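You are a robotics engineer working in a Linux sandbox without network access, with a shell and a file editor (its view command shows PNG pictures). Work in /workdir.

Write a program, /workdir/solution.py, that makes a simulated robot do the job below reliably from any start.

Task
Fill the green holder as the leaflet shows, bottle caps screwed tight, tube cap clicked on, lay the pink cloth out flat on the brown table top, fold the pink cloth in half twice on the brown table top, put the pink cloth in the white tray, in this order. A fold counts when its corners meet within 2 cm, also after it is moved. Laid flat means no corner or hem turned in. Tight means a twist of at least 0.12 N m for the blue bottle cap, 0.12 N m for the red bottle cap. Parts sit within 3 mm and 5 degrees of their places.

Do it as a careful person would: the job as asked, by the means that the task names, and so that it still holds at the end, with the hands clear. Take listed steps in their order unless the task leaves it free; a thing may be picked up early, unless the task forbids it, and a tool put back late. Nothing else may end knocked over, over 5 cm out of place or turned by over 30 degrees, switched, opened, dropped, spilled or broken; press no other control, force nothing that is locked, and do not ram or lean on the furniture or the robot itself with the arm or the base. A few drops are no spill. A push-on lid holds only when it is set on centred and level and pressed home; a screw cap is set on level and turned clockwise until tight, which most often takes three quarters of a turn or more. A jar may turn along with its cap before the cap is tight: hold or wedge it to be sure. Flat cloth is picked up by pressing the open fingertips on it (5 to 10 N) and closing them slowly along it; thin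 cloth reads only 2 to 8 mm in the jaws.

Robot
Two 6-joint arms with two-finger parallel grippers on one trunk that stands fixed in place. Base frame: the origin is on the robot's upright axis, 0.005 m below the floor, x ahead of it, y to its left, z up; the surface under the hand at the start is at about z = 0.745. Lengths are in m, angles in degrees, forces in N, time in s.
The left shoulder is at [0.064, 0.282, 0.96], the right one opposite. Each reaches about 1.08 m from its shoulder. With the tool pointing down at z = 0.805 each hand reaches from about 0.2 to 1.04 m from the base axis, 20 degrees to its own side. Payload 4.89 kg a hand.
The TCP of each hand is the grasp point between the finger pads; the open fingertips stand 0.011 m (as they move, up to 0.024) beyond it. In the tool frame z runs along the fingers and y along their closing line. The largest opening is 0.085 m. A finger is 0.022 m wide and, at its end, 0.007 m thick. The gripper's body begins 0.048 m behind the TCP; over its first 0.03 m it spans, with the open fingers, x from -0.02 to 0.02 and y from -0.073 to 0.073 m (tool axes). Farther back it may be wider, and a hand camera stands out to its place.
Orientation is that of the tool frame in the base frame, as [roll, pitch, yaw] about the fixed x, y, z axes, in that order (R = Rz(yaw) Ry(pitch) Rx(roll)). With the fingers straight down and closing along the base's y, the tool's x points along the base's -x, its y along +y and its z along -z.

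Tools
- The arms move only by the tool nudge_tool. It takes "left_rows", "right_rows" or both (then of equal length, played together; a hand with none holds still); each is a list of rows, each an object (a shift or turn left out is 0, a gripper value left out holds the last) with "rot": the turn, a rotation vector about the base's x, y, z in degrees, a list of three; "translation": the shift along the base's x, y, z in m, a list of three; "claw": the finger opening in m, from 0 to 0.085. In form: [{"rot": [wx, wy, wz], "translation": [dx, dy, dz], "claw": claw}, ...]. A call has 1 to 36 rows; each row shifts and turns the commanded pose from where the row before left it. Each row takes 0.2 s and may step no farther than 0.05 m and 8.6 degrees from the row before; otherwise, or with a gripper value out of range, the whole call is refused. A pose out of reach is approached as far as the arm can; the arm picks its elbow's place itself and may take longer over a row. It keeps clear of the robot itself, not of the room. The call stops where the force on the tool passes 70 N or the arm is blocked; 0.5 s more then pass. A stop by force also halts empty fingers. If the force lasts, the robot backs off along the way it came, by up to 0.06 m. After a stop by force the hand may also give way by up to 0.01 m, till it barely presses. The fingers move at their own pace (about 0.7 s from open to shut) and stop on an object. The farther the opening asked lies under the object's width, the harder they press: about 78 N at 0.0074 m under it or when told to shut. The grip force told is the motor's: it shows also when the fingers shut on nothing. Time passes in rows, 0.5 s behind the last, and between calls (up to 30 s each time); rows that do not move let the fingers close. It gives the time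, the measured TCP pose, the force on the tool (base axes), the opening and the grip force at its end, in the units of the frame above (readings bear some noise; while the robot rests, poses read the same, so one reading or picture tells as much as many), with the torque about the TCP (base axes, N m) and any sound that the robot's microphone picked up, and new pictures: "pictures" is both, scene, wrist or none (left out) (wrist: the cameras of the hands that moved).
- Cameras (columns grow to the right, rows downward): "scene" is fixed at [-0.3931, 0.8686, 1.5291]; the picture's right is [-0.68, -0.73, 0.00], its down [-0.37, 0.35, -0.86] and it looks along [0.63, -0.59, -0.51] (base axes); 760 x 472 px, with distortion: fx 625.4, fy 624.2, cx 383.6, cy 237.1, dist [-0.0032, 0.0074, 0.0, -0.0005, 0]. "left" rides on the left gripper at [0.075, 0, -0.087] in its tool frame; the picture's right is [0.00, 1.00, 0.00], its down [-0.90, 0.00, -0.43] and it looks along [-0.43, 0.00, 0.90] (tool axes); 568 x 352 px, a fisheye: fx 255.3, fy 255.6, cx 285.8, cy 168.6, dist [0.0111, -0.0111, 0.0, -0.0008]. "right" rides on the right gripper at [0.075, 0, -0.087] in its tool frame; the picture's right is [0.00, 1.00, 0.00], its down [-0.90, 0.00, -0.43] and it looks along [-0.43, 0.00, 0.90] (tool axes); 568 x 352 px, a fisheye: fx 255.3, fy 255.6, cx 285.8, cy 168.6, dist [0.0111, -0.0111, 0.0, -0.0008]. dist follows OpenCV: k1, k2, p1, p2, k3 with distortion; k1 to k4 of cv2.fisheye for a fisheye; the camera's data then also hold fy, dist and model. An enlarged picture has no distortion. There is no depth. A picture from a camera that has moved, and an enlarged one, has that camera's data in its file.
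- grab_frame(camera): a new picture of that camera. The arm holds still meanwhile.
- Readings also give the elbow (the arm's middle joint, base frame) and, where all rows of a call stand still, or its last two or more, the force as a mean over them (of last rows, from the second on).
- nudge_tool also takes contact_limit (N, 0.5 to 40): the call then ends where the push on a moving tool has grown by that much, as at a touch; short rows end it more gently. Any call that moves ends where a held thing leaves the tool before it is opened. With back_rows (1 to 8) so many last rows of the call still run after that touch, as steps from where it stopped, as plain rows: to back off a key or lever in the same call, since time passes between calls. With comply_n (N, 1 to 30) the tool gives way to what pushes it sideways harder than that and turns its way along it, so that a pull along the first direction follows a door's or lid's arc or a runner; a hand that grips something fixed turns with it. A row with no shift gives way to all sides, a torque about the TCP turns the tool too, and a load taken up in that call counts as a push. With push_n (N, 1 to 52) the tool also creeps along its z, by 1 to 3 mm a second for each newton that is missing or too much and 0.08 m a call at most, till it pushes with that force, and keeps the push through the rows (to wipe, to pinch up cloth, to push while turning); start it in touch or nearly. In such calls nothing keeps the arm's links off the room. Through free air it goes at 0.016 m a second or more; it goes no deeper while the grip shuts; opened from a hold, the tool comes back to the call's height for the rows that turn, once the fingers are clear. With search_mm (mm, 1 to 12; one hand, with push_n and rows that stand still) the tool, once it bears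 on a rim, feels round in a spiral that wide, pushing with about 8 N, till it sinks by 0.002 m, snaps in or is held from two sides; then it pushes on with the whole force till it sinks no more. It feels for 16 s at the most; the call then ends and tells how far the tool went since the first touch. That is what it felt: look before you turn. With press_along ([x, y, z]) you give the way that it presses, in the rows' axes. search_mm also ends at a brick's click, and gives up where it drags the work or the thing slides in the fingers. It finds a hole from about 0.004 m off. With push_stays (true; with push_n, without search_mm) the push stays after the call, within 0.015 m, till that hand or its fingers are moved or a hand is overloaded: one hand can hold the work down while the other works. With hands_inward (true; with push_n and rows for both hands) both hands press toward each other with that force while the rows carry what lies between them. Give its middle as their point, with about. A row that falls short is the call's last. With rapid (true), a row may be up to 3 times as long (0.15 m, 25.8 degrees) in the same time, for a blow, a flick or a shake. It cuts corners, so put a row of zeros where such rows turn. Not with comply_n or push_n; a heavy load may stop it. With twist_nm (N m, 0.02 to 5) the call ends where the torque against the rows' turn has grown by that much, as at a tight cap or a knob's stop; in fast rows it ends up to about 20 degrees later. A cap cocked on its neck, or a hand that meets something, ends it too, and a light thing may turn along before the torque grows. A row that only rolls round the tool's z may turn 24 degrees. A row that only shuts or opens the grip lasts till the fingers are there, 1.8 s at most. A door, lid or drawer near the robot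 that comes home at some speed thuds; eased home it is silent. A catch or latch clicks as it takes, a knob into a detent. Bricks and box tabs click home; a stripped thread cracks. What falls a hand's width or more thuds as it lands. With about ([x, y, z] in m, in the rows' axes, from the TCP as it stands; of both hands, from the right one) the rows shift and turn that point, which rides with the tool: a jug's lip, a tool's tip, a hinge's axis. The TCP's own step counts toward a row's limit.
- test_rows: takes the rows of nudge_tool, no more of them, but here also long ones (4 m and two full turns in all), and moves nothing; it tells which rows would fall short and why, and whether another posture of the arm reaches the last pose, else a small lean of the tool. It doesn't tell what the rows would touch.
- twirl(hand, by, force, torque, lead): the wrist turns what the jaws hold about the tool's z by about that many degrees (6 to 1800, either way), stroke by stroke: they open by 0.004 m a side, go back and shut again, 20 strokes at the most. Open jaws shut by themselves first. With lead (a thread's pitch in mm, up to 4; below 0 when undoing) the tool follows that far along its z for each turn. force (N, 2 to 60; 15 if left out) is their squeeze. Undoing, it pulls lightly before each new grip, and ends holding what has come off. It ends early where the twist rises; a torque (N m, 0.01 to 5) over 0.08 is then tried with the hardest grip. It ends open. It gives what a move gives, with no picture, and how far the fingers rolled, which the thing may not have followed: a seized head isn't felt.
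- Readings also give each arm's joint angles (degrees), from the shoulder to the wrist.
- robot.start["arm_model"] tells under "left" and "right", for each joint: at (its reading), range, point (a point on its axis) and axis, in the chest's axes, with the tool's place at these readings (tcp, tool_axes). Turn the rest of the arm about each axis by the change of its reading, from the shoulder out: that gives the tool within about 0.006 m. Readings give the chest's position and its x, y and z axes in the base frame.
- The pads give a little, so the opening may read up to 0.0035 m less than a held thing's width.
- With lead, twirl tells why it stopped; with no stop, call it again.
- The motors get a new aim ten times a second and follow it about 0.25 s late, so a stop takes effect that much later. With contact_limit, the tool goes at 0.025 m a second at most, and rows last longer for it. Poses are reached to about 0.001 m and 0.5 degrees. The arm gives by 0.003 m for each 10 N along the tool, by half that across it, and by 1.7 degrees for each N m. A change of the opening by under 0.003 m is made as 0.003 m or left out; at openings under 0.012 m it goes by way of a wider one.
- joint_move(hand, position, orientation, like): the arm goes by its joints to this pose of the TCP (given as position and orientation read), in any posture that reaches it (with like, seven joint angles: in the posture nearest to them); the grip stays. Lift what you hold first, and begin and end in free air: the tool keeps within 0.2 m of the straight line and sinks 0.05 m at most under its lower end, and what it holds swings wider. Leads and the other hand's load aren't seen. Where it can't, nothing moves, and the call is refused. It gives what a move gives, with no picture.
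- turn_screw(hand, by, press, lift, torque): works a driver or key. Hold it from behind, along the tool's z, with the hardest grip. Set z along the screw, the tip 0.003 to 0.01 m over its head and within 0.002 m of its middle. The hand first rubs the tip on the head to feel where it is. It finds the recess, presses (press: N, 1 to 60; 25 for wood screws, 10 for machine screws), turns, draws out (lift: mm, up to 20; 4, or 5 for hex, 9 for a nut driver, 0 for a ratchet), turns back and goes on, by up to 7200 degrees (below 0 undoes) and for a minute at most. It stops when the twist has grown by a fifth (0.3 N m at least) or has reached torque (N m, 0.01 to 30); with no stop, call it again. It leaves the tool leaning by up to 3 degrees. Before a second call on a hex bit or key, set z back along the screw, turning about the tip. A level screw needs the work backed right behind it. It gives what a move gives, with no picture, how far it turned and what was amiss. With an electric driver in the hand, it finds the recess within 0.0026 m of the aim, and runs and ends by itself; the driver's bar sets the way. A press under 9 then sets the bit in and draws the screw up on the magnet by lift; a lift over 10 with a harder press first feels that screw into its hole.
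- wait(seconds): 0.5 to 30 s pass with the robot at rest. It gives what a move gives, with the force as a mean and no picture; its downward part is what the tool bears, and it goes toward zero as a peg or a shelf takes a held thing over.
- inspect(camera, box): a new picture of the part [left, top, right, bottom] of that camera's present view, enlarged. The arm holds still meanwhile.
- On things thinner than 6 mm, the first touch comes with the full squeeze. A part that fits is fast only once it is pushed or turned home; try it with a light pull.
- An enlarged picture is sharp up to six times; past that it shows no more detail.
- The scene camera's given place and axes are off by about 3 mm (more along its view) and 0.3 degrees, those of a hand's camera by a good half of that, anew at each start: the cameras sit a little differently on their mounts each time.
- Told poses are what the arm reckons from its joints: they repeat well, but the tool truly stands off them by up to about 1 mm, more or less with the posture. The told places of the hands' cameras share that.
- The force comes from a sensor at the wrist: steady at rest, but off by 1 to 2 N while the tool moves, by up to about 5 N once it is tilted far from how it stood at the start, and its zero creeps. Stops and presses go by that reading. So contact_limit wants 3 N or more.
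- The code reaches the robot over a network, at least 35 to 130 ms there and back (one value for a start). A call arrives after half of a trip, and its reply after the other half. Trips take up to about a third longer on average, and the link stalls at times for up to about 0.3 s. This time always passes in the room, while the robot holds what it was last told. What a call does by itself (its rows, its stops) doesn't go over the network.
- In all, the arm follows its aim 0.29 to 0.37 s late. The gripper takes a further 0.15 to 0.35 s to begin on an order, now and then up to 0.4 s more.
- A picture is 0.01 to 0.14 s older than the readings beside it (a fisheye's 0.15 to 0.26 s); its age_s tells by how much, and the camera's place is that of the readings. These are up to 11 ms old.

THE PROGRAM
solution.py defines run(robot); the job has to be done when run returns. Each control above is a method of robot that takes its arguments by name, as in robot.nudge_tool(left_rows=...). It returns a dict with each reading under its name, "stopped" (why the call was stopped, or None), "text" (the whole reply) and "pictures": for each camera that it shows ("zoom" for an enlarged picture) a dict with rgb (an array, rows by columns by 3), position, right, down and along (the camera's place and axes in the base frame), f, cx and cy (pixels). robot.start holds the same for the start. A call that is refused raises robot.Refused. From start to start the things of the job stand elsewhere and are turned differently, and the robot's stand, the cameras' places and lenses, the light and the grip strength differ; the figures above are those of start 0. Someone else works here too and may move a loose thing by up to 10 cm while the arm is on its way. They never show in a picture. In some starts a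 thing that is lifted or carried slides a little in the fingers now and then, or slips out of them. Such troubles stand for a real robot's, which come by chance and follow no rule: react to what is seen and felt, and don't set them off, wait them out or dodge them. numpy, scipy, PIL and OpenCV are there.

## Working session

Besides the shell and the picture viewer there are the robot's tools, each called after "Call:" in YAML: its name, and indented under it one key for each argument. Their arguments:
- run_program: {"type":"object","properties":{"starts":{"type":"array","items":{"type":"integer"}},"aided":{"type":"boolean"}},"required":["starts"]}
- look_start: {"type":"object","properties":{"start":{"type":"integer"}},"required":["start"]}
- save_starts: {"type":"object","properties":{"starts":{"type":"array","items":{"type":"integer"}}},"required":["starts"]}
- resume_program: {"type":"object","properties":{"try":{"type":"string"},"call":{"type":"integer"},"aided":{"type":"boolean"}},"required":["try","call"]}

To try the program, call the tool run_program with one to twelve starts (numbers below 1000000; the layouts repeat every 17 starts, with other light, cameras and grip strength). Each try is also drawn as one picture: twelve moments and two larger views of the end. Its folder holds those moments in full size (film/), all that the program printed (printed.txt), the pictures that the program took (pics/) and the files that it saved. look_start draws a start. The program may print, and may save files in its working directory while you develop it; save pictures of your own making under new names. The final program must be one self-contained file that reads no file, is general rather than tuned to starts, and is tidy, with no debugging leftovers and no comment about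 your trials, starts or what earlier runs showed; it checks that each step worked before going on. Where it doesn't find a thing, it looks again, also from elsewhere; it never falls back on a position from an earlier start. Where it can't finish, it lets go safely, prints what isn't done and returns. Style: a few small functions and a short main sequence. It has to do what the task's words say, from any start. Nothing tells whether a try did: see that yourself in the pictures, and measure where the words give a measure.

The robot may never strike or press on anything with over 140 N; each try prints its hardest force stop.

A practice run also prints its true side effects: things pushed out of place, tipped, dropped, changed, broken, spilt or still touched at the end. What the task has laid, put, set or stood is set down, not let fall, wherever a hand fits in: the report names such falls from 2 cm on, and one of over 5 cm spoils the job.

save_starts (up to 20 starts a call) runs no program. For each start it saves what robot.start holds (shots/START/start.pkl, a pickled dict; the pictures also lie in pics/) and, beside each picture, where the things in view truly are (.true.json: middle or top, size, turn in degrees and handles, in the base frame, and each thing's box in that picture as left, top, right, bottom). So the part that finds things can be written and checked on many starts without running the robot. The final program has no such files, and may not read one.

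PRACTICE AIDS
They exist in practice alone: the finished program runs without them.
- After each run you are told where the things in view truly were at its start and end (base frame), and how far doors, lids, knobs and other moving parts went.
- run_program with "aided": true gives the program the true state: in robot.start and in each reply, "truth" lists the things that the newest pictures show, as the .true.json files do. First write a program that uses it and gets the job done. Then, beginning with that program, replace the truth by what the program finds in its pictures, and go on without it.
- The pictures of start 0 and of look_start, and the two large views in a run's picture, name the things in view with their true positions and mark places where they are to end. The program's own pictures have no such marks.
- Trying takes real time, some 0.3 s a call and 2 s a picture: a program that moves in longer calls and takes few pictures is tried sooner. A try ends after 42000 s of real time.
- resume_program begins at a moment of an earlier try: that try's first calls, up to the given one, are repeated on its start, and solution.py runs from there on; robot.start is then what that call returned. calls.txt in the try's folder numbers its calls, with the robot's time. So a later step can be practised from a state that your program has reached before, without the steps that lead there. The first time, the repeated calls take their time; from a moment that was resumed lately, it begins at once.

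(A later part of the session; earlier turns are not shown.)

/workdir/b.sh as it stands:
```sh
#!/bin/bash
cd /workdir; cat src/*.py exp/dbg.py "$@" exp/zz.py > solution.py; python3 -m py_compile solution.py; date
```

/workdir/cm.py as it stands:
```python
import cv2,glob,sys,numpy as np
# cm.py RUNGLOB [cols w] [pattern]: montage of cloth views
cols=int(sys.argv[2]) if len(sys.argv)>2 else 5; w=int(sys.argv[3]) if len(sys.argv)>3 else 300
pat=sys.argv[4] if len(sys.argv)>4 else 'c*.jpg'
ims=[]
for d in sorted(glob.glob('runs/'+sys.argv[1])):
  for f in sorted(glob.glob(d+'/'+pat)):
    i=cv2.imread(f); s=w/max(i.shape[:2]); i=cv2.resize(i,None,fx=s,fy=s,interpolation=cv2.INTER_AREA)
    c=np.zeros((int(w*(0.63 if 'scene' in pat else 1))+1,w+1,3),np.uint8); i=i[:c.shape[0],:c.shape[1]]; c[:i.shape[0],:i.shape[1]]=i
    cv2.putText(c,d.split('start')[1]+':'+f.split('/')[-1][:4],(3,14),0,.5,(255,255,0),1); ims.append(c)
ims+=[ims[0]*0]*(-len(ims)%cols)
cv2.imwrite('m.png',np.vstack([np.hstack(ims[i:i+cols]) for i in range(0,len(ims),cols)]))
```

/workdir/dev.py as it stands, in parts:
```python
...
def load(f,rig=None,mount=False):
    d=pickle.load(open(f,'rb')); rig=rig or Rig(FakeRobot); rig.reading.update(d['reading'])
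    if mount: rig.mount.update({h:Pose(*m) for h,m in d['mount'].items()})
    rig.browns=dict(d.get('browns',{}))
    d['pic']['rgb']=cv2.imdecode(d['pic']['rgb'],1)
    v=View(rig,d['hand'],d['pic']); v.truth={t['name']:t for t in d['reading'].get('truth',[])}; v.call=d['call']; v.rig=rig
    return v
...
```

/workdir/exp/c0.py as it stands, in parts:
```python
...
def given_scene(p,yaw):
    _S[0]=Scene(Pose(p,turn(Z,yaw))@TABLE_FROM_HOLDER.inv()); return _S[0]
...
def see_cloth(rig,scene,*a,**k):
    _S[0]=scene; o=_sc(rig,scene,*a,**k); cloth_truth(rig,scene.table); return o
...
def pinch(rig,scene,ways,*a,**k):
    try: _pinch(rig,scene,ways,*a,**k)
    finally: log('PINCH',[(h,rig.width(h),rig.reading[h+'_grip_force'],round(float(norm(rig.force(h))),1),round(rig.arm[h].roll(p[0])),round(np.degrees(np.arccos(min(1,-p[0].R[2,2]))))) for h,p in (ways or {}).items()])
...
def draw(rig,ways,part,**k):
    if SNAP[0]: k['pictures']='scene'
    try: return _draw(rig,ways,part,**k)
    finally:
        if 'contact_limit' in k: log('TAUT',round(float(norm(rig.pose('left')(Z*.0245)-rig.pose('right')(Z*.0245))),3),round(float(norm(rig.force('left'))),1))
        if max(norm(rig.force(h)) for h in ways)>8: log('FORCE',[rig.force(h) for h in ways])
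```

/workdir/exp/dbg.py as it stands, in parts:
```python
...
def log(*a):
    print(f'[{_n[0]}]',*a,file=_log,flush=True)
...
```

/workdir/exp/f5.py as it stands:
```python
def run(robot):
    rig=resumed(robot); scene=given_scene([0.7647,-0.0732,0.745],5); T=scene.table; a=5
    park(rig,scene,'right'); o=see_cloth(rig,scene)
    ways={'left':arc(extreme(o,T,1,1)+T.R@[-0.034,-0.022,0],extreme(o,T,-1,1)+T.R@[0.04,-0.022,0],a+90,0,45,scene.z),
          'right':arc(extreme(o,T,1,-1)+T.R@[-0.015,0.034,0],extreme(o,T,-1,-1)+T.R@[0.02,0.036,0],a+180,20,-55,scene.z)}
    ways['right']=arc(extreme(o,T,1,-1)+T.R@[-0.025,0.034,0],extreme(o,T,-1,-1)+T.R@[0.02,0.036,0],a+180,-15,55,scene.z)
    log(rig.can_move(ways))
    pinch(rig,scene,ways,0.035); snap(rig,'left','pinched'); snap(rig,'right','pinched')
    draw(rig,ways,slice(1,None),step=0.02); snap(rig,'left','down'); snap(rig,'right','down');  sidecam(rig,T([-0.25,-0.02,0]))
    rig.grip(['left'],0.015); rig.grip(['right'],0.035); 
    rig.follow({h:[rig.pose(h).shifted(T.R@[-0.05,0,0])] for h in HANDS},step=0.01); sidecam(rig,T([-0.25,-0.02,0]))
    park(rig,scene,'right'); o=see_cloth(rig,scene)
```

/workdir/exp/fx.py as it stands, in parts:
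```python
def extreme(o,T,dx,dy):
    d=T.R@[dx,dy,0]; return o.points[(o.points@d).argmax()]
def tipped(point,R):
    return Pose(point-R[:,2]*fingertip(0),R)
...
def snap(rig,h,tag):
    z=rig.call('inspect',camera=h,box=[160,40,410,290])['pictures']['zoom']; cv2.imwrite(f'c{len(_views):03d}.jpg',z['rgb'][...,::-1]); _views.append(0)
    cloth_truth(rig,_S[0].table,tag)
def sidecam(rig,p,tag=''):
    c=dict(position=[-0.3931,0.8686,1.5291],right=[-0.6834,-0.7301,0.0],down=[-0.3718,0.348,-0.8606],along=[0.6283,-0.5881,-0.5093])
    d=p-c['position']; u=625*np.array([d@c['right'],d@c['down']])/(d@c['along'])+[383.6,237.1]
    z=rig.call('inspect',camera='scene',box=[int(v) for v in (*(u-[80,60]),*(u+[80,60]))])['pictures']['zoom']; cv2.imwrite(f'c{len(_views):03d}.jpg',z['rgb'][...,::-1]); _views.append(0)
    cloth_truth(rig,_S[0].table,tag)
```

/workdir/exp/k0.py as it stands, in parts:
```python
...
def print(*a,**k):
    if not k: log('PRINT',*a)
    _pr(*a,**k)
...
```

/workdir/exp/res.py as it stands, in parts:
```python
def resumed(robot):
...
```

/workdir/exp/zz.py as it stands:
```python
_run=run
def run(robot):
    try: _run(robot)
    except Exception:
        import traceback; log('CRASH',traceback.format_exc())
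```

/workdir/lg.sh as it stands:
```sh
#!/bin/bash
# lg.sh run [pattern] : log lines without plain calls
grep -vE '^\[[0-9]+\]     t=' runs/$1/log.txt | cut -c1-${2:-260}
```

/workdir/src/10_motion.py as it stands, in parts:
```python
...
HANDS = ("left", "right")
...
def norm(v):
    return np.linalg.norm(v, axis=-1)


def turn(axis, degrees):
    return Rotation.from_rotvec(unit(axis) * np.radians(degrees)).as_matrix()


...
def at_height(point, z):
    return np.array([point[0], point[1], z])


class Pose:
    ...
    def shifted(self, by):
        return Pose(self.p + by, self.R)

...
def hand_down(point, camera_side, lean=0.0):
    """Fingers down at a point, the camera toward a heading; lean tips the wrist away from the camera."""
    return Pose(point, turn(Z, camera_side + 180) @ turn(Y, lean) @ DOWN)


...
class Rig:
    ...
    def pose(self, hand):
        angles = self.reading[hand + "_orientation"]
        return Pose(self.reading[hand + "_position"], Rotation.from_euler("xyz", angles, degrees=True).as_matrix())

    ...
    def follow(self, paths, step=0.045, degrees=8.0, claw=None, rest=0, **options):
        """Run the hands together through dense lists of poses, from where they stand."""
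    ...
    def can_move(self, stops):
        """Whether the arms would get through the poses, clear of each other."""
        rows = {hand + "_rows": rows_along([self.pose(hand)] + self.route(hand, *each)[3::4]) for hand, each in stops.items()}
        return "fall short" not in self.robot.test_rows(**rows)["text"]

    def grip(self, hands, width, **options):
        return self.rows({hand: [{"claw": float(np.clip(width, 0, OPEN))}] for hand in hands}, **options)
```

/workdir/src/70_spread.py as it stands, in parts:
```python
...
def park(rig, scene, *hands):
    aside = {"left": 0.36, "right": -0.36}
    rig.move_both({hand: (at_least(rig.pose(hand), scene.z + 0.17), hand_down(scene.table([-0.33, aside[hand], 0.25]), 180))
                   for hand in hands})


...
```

Call:
resume_program:
  try: "runs/025_start0"
  call: 47
  aided: true

```text
start 0: the program ran to its end; ended at 156 s after 12 calls; force stops 0; side effects: wk cloth is still touched; picture: runs/027_start0/film.png
truly, at the start (base frame, m): cleaner dropper bottle middle [0.561, 0.352, 0.786], turned 115.0 degrees; anti-static dropper bottle middle [0.578, 0.288, 0.786], turned 144.0 degrees; yellow dusting brush middle [0.502, 0.246, 0.752], turned 94.0 degrees; purple swab tube middle [0.445, 0.389, 0.781], turned -179.0 degrees; orange dust blower middle [0.478, 0.055, 0.791], turned 39.0 degrees; teal polishing block middle [0.612, 0.113, 0.771], turned -70.0 degrees; blue bottle cap middle [0.64, 0.057, 0.757], turned 42.0 degrees; red bottle cap middle [0.622, 0.224, 0.757], turned -147.0 degrees; white tube cap middle [0.551, 0.164, 0.753], turned -112.0 degrees; pink cloth middle [0.674, -0.115, 0.762], its own corners [[0.675, -0.05, 0.746], [0.745, -0.127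, 0.746], [0.755, -0.22, 0.746], [0.593, -0.125, 0.746]], 31% lying open; brown table top top [0.764, -0.073, 0.745], turned -85.0 degrees; tray top [0.644, -0.415, 0.749], turned -85.0 degrees; white tray middle [0.644, -0.415, 0.755], turned -85.0 degrees; wiping kit leaflet middle [0.933, 0.184, 0.878], turned -72.0 degrees
truly, at the end (base frame, m): cleaner dropper bottle middle [0.561, 0.352, 0.786], turned 115.0 degrees; anti-static dropper bottle middle [0.578, 0.288, 0.786], turned 144.0 degrees; yellow dusting brush middle [0.502, 0.246, 0.752], turned 94.0 degrees; purple swab tube middle [0.445, 0.389, 0.781], turned -179.0 degrees; orange dust blower middle [0.54, 0.071, 0.764], turned 177.0 degrees; teal polishing block middle [0.612, 0.113, 0.771], turned -70.0 degrees; blue bottle cap middle [0.64, 0.057, 0.757], turned 42.0 degrees; red bottle cap middle [0.622, 0.224, 0.757], turned -147.0 degrees; white tube cap middle [0.551, 0.164, 0.753], turned -112.0 degrees; pink cloth middle [0.51, -0.117, 0.752], its own corners [[0.437, 0.025, 0.75], [0.488, 0.016, 0.766], [0.5, -0.233, 0.784], [0.454, -0.258, 0.746]], 41% lying open; brown table top top [0.764, -0.073, 0.745], turned -85.0 degrees; tray top [0.644, -0.415, 0.749], turned -85.0 degrees; white tray middle [0.644, -0.415, 0.755], turned -85.0 degrees
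```

```bash
cd /workdir; d=$(ls runs | tail -1); ./lg.sh $d 200; python3 cm.py "$d" 4 400
```

```text
[3] OUTLINE v 0 area 0.91 edges [0.296, 0.296, 0.287, 0.282] [([-0.332, 0.12], 90, 1.9, [282, 295]), ([-0.037, 0.111], 93, 3.7, [295, 293]), ([-0.037, -0.185], 74, 2.9, [294, 262]), ([-0.323, -0.162],
[3] CLOTH  [[-0.327, 0.117, 0.007], [-0.041, 0.109, 0.001], [-0.04, -0.18, 0.002], [-0.322, -0.157, 0.001]] 0.91 0.756
[3] False
[7] PINCH [('left', 0.0017, 77.5, 0.9, 62, 0), ('right', 0.0029, 10.5, 1.8, 0, 15)]
[8] CLOTH pinched [[-0.316, 0.127, 0.007], [-0.051, 0.103, 0.001], [-0.039, -0.158, 0.001], [-0.322, -0.157, 0.001]] 0.89 0.773
[9] CLOTH pinched [[-0.316, 0.127, 0.007], [-0.051, 0.103, 0.001], [-0.039, -0.158, 0.001], [-0.322, -0.157, 0.001]] 0.89 0.773
[10] CRASH Traceback (most recent call last):
  File "solution.py", line 1453, in run
    try: _run(robot)
         ~~~~^^^^^^^
  File "solution.py", line 1447, in run
    draw(rig,ways,slice(1,None),step=0.02); snap(rig,'left','down'); snap(rig,'right','down');  sidecam(rig,T([-0.25,-0.02,0]))
    ~~~~^^^^^^^^^^^^^^^^^^^^^^^^^^^^^^^^^^
  File "solution.py", line 1407, in draw
    try: return _draw(rig,ways,part,**k)
                ~~~~~^^^^^^^^^^^^^^^^^^^
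  File "solution.py", line 1172, in draw
    raise Trouble("the hands were stopped: " + stopped)
<run_path>.Trouble: the hands were stopped: out of reach
```

View /workdir/m.png

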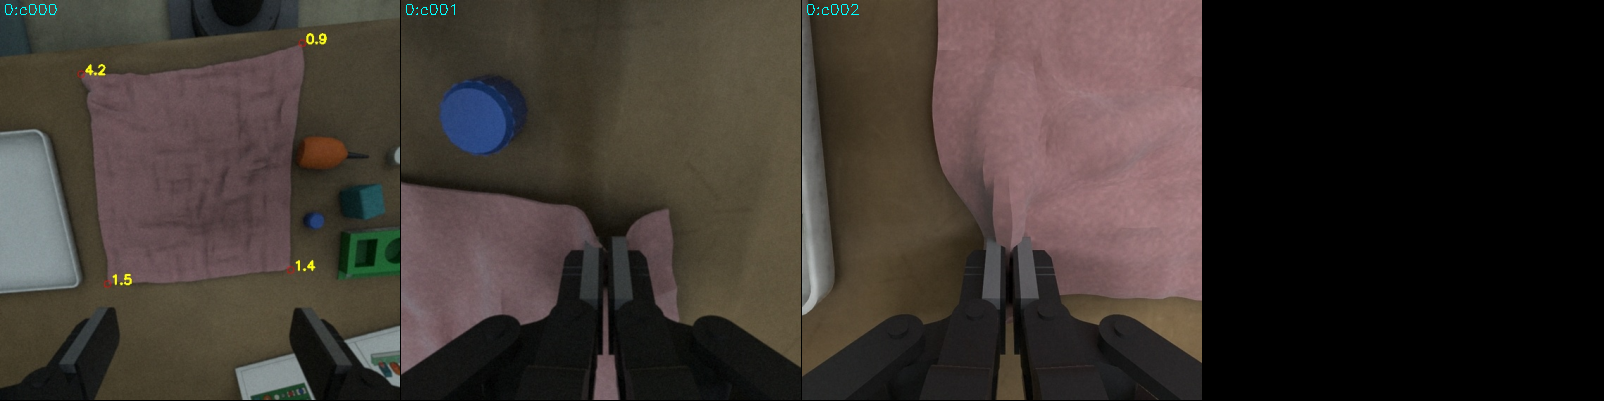

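```bash
cd /workdir; grep -E '^\[(6|10)\]  ' runs/027_start0/log.txt | cut -c1-700; python3 -c "
import pickle;s=pickle.load(open('shots/0/start.pkl','rb'));print(s['arm_model']['left']['range'],s['arm_model']['right']['range'])"
```

```text
[6]     t=149.4 w=62 nudge {'push_n': 7} l:[0.6846, 0.005, 0.7713] [179.8, 0.1, 94.9] F[1.5, -0.7, 5.8] T[-0.14, -0.02, 0.01] w0.0023 g7.7 r:[0.7223, -0.2254, 0.7725] [178.2, -14.9, -174.8] F[0.5, 1.2, 8.6] T[0.02, 0.19, -0.04] w0.0029 g10.8 
[10]     t=155.7 w=88 nudge  l:[0.4484, -0.0027, 0.7707] [135.0, 2.1, 94.2] F[0.8, 1.6, -0.1] T[-0.19, 0.1, -0.16] w0.0017 g77.9 r:[0.4576, -0.2252, 0.7806] [-172.6, 53.6, -171.4] F[0.0, -0.2, 1.4] T[-0.06, 0.1, 0.08] w0.0023 g9.2 ["right hand out of reach, approached as far as the arm can: row 17 (row 17: the arm would meet the robot's body; short by 0.007 m and 1.0 degrees)"]
[[-170.0, 170.0], [-95.0, 112.0], [0.0, 0.0], [2.0, 164.0], [-66.0, 273.0], [-170.0, 170.0], [-175.0, 175.0]] [[-170.0, 170.0], [-95.0, 112.0], [0.0, 0.0], [2.0, 164.0], [-66.0, 273.0], [-170.0, 170.0], [-175.0, 175.0]]
```

```bash
cd /workdir; sed -i 's/a+180,-15,55/a+180,-15,45/' exp/f5.py; sed -i "s/snap(rig,'left','pinched'); snap(rig,'right','pinched')//" exp/f5.py
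./b.sh exp/k0.py exp/c0.py exp/res.py exp/fx.py exp/f5.py
```

```text
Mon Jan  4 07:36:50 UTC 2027
```

Call:
resume_program:
  try: "runs/025_start0"
  call: 47
  aided: true

```text
start 0: the program ran to its end; ended at 167 s after 20 calls; force stops 0; side effects: none; picture: runs/028_start0/film.png
truly, at the start (base frame, m): cleaner dropper bottle middle [0.561, 0.352, 0.786], turned 115.0 degrees; anti-static dropper bottle middle [0.578, 0.288, 0.786], turned 144.0 degrees; yellow dusting brush middle [0.502, 0.246, 0.752], turned 94.0 degrees; purple swab tube middle [0.445, 0.389, 0.781], turned -179.0 degrees; orange dust blower middle [0.478, 0.055, 0.791], turned 39.0 degrees; teal polishing block middle [0.612, 0.113, 0.771], turned -70.0 degrees; blue bottle cap middle [0.64, 0.057, 0.757], turned 42.0 degrees; red bottle cap middle [0.622, 0.224, 0.757], turned -147.0 degrees; white tube cap middle [0.551, 0.164, 0.753], turned -112.0 degrees; pink cloth middle [0.674, -0.115, 0.762], its own corners [[0.675, -0.05, 0.746], [0.745, -0.127, 0.746], [0.755, -0.22, 0.746], [0.593, -0.125, 0.746]], 31% lying open; brown table top top [0.764, -0.073, 0.745], turned -85.0 degrees; tray top [0.644, -0.415, 0.749], turned -85.0 degrees; white tray middle [0.644, -0.415, 0.755], turned -85.0 degrees; wiping kit leaflet middle [0.933, 0.184, 0.878], turned -72.0 degrees
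truly, at the end (base frame, m): cleaner dropper bottle middle [0.561, 0.352, 0.786], turned 115.0 degrees; anti-static dropper bottle middle [0.578, 0.288, 0.786], turned 144.0 degrees; yellow dusting brush middle [0.502, 0.246, 0.752], turned 94.0 degrees; purple swab tube middle [0.445, 0.389, 0.781], turned -179.0 degrees; orange dust blower middle [0.499, 0.074, 0.764], turned -7.0 degrees; teal polishing block middle [0.612, 0.113, 0.771], turned -70.0 degrees; blue bottle cap middle [0.64, 0.057, 0.757], turned 42.0 degrees; red bottle cap middle [0.622, 0.224, 0.757], turned -147.0 degrees; white tube cap middle [0.551, 0.164, 0.753], turned -112.0 degrees; pink cloth middle [0.484, -0.11, 0.751], its own corners [[0.391, 0.024, 0.746], [0.445, 0.02, 0.754], [0.506, -0.247, 0.762], [0.454, -0.259, 0.746]], 41% lying open; brown table top top [0.764, -0.073, 0.745], turned -85.0 degrees; tray top [0.644, -0.415, 0.749], turned -85.0 degrees; white tray middle [0.644, -0.415, 0.755], turned -85.0 degrees; wiping kit leaflet middle [0.933, 0.184, 0.878], turned -72.0 degrees
```

```bash
cd /workdir; d=$(ls runs | tail -1); ./lg.sh $d 200; python3 cm.py "$d" 3 500
```

```text
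[3] OUTLINE v 0 area 0.913 edges [0.296, 0.295, 0.284, 0.286] [([-0.332, 0.12], 91, 1.6, [283, 297]), ([-0.037, 0.11], 96, 3.0, [296, 293]), ([-0.036, -0.185], 74, 3.0, [294, 261]), ([-0.322, -0.164],
[3] CLOTH  [[-0.327, 0.117, 0.007], [-0.041, 0.109, 0.001], [-0.04, -0.18, 0.002], [-0.322, -0.157, 0.001]] 0.91 0.756
[3] True
[7] PINCH [('left', 0.0023, 16.5, 1.4, 62, 0), ('right', 0.0023, 20.4, 1.8, 0, 15)]
[9] CLOTH down [[-0.312, 0.132, 0.005], [-0.27, 0.113, 0.018], [-0.277, -0.136, 0.029], [-0.327, -0.156, 0.003]] 0.41 0.782
[10] CLOTH down [[-0.312, 0.132, 0.005], [-0.27, 0.113, 0.018], [-0.277, -0.136, 0.029], [-0.327, -0.156, 0.003]] 0.41 0.781
[11] CLOTH  [[-0.312, 0.132, 0.005], [-0.27, 0.113, 0.018], [-0.277, -0.136, 0.028], [-0.327, -0.157, 0.003]] 0.41 0.781
[15] CLOTH  [[-0.365, 0.13, 0.003], [-0.313, 0.121, 0.012], [-0.273, -0.151, 0.017], [-0.326, -0.158, 0.001]] 0.41 0.782
[18] OUTLINE v 5 area 0.39 edges [0.292, 0.294] [([-0.326, -0.158], 85, 1.7, [44, 292]), ([-0.204, -0.155], 86, 3.0, [292, 85]), ([-0.364, 0.13], 93, 1.3, [291, 94]), ([-0.247, 0.136], 104, 2.0, [26, 
[18] CLOTH  [[-0.364, 0.129, 0.001], [-0.31, 0.121, 0.009], [-0.273, -0.151, 0.017], [-0.326, -0.158, 0.001]] 0.41 0.781
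```

View /workdir/m.png

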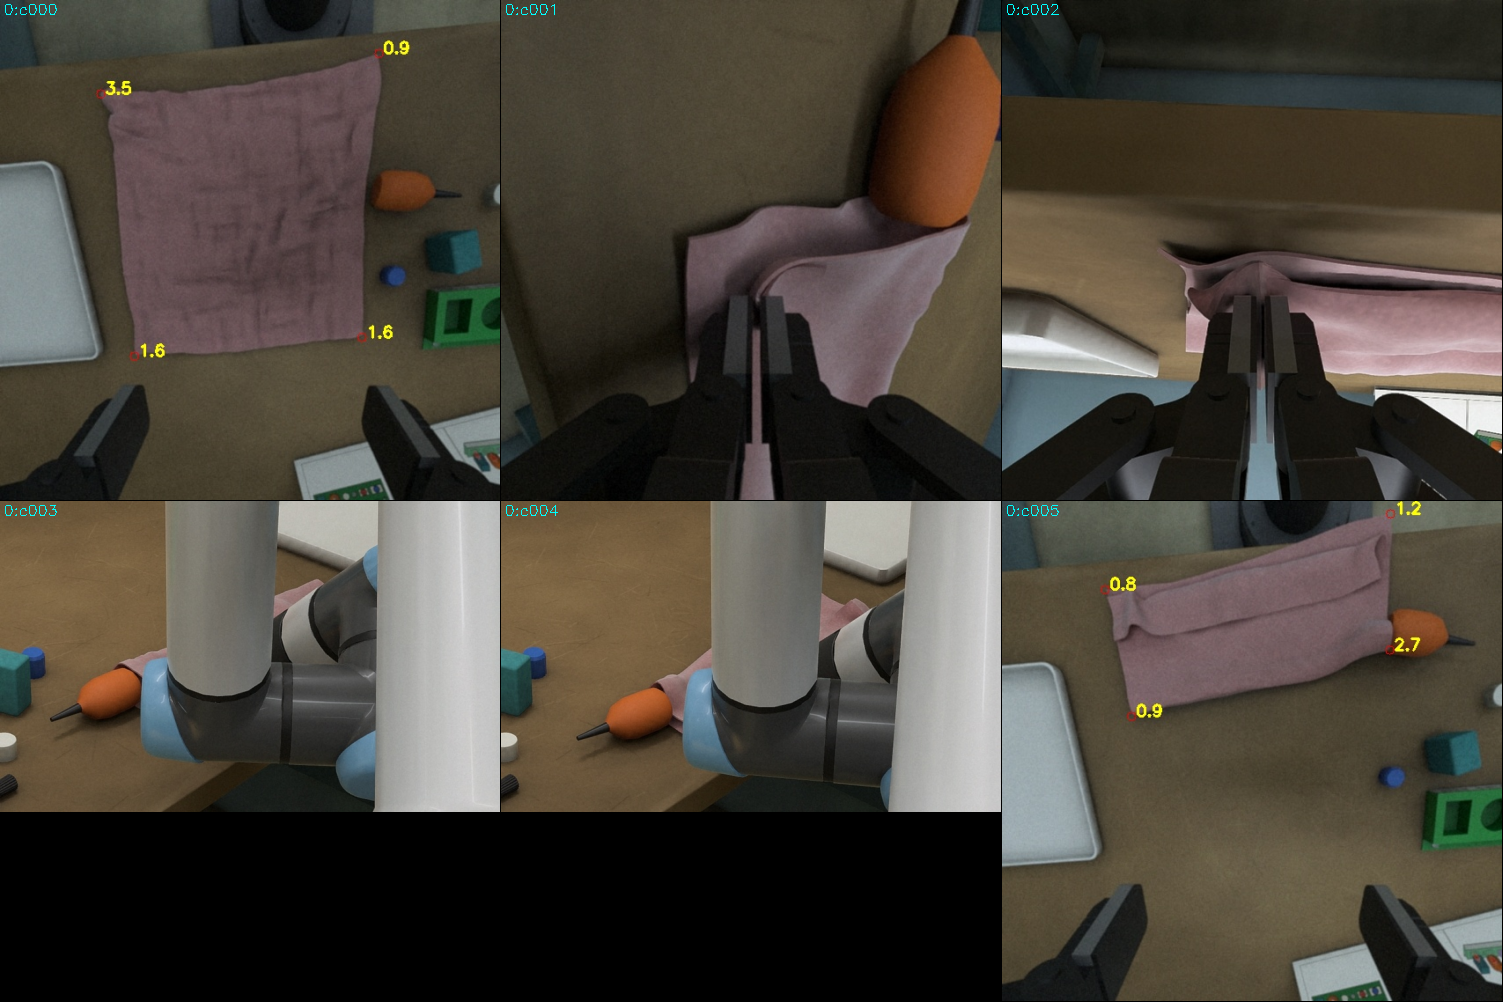

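```bash
cd /workdir
cat >> exp/fx.py <<'E'
def crease_way(p,q,side,d,z0,lean=40,side2=None):
    """pinch at p, hang, lay along d ending at q"""
    R=hand_down(p,side).R; R2=hand_down(p,side if side2 is None else side2).R; axis=np.cross(Z,d)
    return [tipped(at_height(p,z0),R),tipped(at_height(p,z0+0.16),R),tipped(at_height(q-d*0.17,z0+0.15),R2),tipped(at_height(q-d*0.14,z0+0.12),R2),
            tipped(at_height(q-d*0.03,z0+0.025),turn(axis,lean)@R2),tipped(at_height(q,z0+0.011),turn(axis,lean)@R2)]
def slip_off(rig,hands,d):
    rig.grip(hands,0.016)
    rig.follow({h:[rig.pose(h).shifted(d*0.035+Z*0.003),rig.pose(h).shifted(d*0.04+Z*0.08)] for h in hands},step=0.015)
E
cat > exp/f5.py <<'E'
def run(robot):
    rig=resumed(robot); scene=given_scene([0.7647,-0.0732,0.745],5); T=scene.table; a=5; x,y,_=T.R.T
    park(rig,scene,'right'); o=see_cloth(rig,scene)
    mids={h:(extreme(o,T,1,s)+extreme(o,T,-1,s))/2-0.025*s*y for h,s in (('left',1),('right',-1))}
    span=norm(mids['left']-mids['right'])
    ways={h:crease_way(mids[h],T([-0.28,-0.05+s*span/2,0]),a+90*s,-x,scene.z) for h,s in (('left',1),('right',-1))}
    log(rig.can_move(ways))
    pinch(rig,scene,ways,0.04)
    draw(rig,ways,slice(1,3),step=0.02,rest=2); sidecam(rig,T([-0.12,-0.02,0.08]),'hang')
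    draw(rig,ways,slice(3,None),step=0.02); snap(rig,'left','down')
    slip_off(rig,HANDS,-x)
    park(rig,scene,'right'); o=see_cloth(rig,scene); log('FOLD1',rig.reading['time'])
    ways={'left':crease_way(o.centre,T([-0.27,-0.08,0]),a+180,-x,scene.z,side2=a+90)}
    pinch(rig,scene,ways,0.04); snap(rig,'left','pinched')
    draw(rig,ways,slice(1,3),step=0.02,rest=2); sidecam(rig,T([-0.12,-0.08,0.08]),'hang')
    draw(rig,ways,slice(3,None),step=0.02); snap(rig,'left','down')
    slip_off(rig,['left'],-x); o=see_cloth(rig,scene)
E
./b.sh exp/k0.py exp/c0.py exp/res.py exp/fx.py exp/f5.py
```

```text
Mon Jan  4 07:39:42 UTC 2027
```

Call:
resume_program:
  try: "runs/025_start0"
  call: 47
  aided: true

```text
start 0: the program ran to its end; ended at 200 s after 31 calls; force stops 0; side effects: none; picture: runs/029_start0/film.png
truly, at the start (base frame, m): cleaner dropper bottle middle [0.561, 0.352, 0.786], turned 115.0 degrees; anti-static dropper bottle middle [0.578, 0.288, 0.786], turned 144.0 degrees; yellow dusting brush middle [0.502, 0.246, 0.752], turned 94.0 degrees; purple swab tube middle [0.445, 0.389, 0.781], turned -179.0 degrees; orange dust blower middle [0.478, 0.055, 0.791], turned 39.0 degrees; teal polishing block middle [0.612, 0.113, 0.771], turned -70.0 degrees; blue bottle cap middle [0.64, 0.057, 0.757], turned 42.0 degrees; red bottle cap middle [0.622, 0.224, 0.757], turned -147.0 degrees; white tube cap middle [0.551, 0.164, 0.753], turned -112.0 degrees; pink cloth middle [0.674, -0.115, 0.762], its own corners [[0.675, -0.05, 0.746], [0.745, -0.127, 0.746], [0.755, -0.22, 0.746], [0.593, -0.125, 0.746]], 31% lying open; brown table top top [0.764, -0.073, 0.745], turned -85.0 degrees; tray top [0.644, -0.415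, 0.749], turned -85.0 degrees; white tray middle [0.644, -0.415, 0.755], turned -85.0 degrees; wiping kit leaflet middle [0.933, 0.184, 0.878], turned -72.0 degrees
truly, at the end (base frame, m): cleaner dropper bottle middle [0.561, 0.352, 0.786], turned 115.0 degrees; anti-static dropper bottle middle [0.578, 0.288, 0.786], turned 144.0 degrees; yellow dusting brush middle [0.502, 0.246, 0.752], turned 94.0 degrees; purple swab tube middle [0.445, 0.389, 0.781], turned -179.0 degrees; orange dust blower middle [0.552, 0.07, 0.764], turned 177.0 degrees; teal polishing block middle [0.612, 0.113, 0.771], turned -70.0 degrees; blue bottle cap middle [0.64, 0.057, 0.757], turned 42.0 degrees; red bottle cap middle [0.622, 0.224, 0.757], turned -147.0 degrees; white tube cap middle [0.551, 0.164, 0.753], turned -112.0 degrees; pink cloth middle [0.571, -0.155, 0.762], its own corners [[0.554, -0.05, 0.746], [0.647, -0.217, 0.748], [0.636, -0.227, 0.746], [0.539, -0.204, 0.747]], 24% lying open; brown table top top [0.764, -0.073, 0.745], turned -85.0 degrees; white tray middle [0.644, -0.415, 0.755], turned -85.0 degrees; wiping kit leaflet middle [0.933, 0.184, 0.878], turned -72.0 degrees
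```

```bash
cd /workdir; d=$(ls runs | tail -1); ./lg.sh $d 200; python3 cm.py "$d" 4 420
```

```text
[3] OUTLINE v 0 area 0.91 edges [0.295, 0.295, 0.286, 0.282] [([-0.333, 0.12], 92, 1.4, [279, 296]), ([-0.038, -0.184], 78, 2.6, [294, 262]), ([-0.038, 0.11], 96, 2.8, [295, 294]), ([-0.323, -0.163], 
[3] CLOTH  [[-0.327, 0.117, 0.007], [-0.041, 0.109, 0.001], [-0.04, -0.18, 0.002], [-0.322, -0.157, 0.001]] 0.91 0.756
[3] True
[7] PINCH [('left', 0.002, 77.7, 1.0, 57, 0), ('right', 0.0023, 14.5, 0.3, -90, 0)]
[9] CLOTH hang [[-0.107, 0.105, 0.023], [-0.091, 0.081, 0.021], [-0.096, -0.205, 0.023], [-0.098, -0.183, 0.02]] 0.11 0.909
[11] CLOTH down [[-0.152, 0.105, 0.001], [-0.15, 0.085, 0.005], [-0.153, -0.205, 0.004], [-0.152, -0.188, 0.002]] 0.48 0.77
[16] OUTLINE v 3 area 0.489 edges [0.316] [([-0.154, 0.105], 103, 0.1, [133, 320]), ([-0.152, -0.211], 71, 3.3, [320, 146]), ([-0.298, -0.195], 104, 1.8, [145, 169]), ([-0.282, 0.093], 131, 0.4, [25, 
[16] CLOTH  [[-0.152, 0.105, 0.001], [-0.15, 0.085, 0.005], [-0.153, -0.205, 0.004], [-0.152, -0.188, 0.002]] 0.48 0.77
[16] FOLD1 170.7
[20] PINCH [('left', 0.0023, 10.1, 1.1, -44, 0)]
[21] CLOTH pinched [[-0.152, 0.103, 0.001], [-0.148, 0.073, 0.005], [-0.152, -0.186, 0.019], [-0.149, -0.171, 0.013]] 0.45 0.777
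[23] CLOTH hang [[-0.208, 0.037, 0.001], [-0.09, -0.108, 0.006], [-0.103, -0.13, 0.007], [-0.226, -0.113, 0.011]] 0.19 0.908
[25] CLOTH down [[-0.208, 0.04, 0.001], [-0.131, -0.13, 0.008], [-0.145, -0.142, 0.005], [-0.237, -0.111, 0.001]] 0.24 0.802
[29] OUTLINE v 7 area 0.241 edges [] [([-0.109, -0.068], 88, 2.1, [98, 32]), ([-0.21, 0.043], 81, 3.0, [21, 42]), ([-0.262, -0.158], 111, 2.6, [122, 110]), ([-0.221, 0.026], 101, 4.1, [42, 21]), ([-0.
[29] CLOTH  [[-0.208, 0.041, 0.001], [-0.13, -0.133, 0.003], [-0.142, -0.142, 0.001], [-0.236, -0.111, 0.002]] 0.24 0.795
```

View /workdir/m.png

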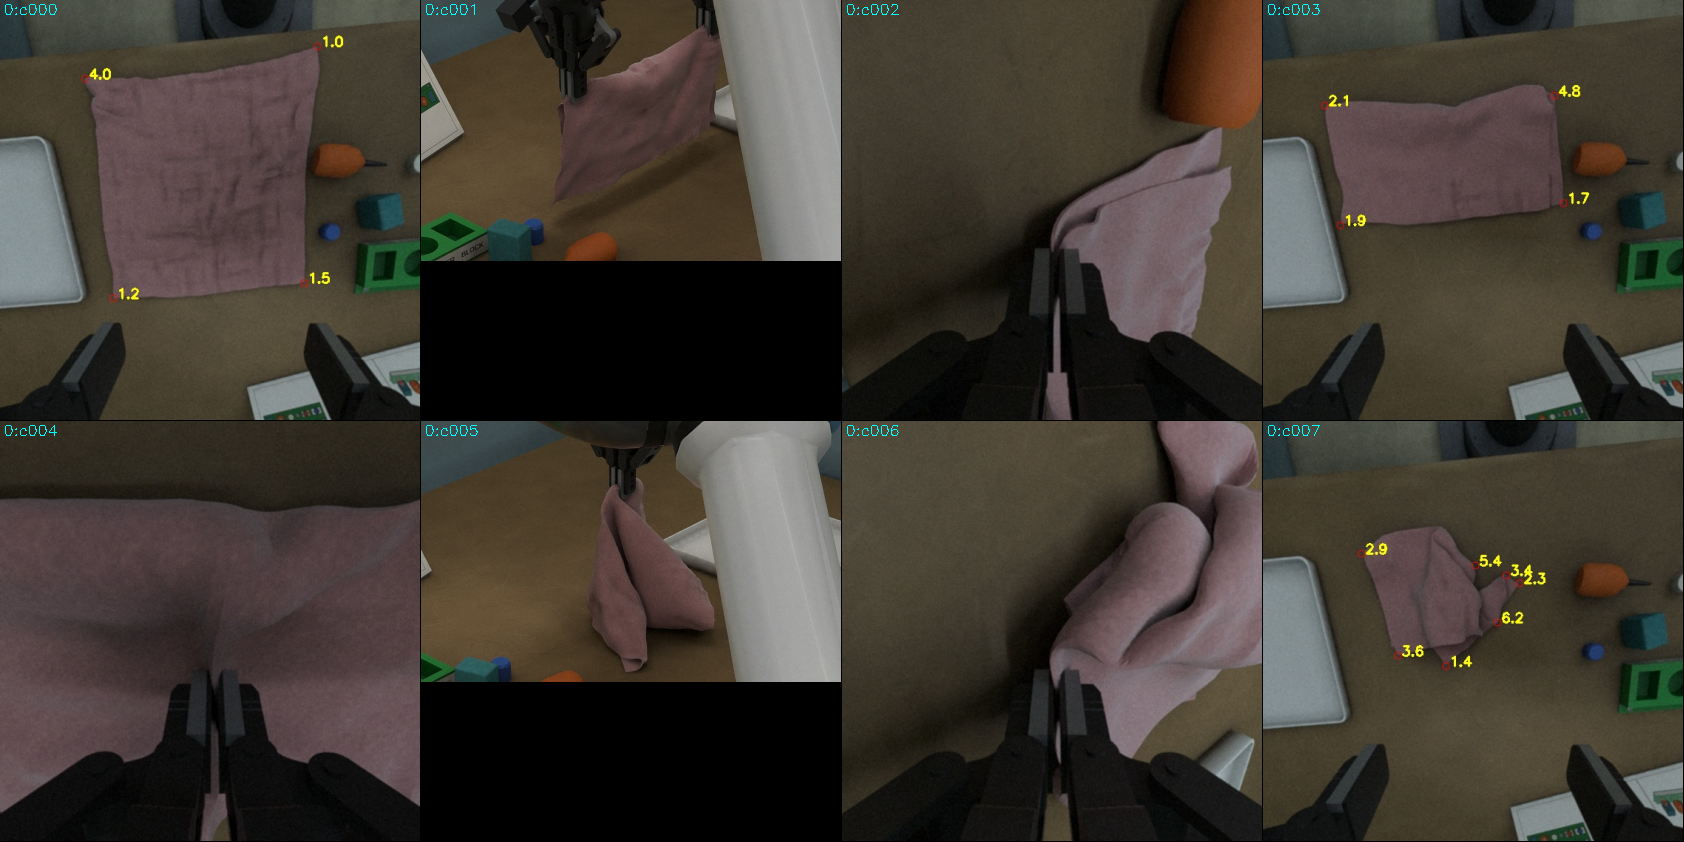

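```bash
cd /workdir && ls && wc -l src/*.py exp/*.py && cat b.sh
```

```text
__pycache__
b.sh
cm.py
colstat.py
dev.py
exp
hues.py
ks.sh
lg.sh
m.png
meas2.py
meas3.py
meas_holder.py
mont.py
pics
runs
shots
show.py
solution.py
src
start0
t1.py
t2.py
t3.py
t4.py
t5.py
t6.py
t7.py
t8.py
t9.py
truth.py
v
  216 src/10_motion.py
   99 src/20_vision.py
  134 src/30_fit.py
  214 src/40_scene.py
  340 src/50_kit.py
   77 src/60_cloth.py
  197 src/70_spread.py
   38 exp/c0.py
   38 exp/cl.py
   49 exp/dbg.py
   23 exp/e1.py
   18 exp/e2.py
   30 exp/e3.py
   20 exp/e4.py
   24 exp/e5.py
   21 exp/e6.py
   19 exp/e7.py
    9 exp/e8.py
    4 exp/f1.py
   11 exp/f2.py
   14 exp/f3.py
   11 exp/f4.py
   17 exp/f5.py
   27 exp/fx.py
   46 exp/k0.py
   84 exp/lib0.py
    9 exp/res.py
    5 exp/zz.py
 1794 total
#!/bin/bash
cd /workdir; cat src/*.py exp/dbg.py "$@" exp/zz.py > solution.py; python3 -m py_compile solution.py; date
```

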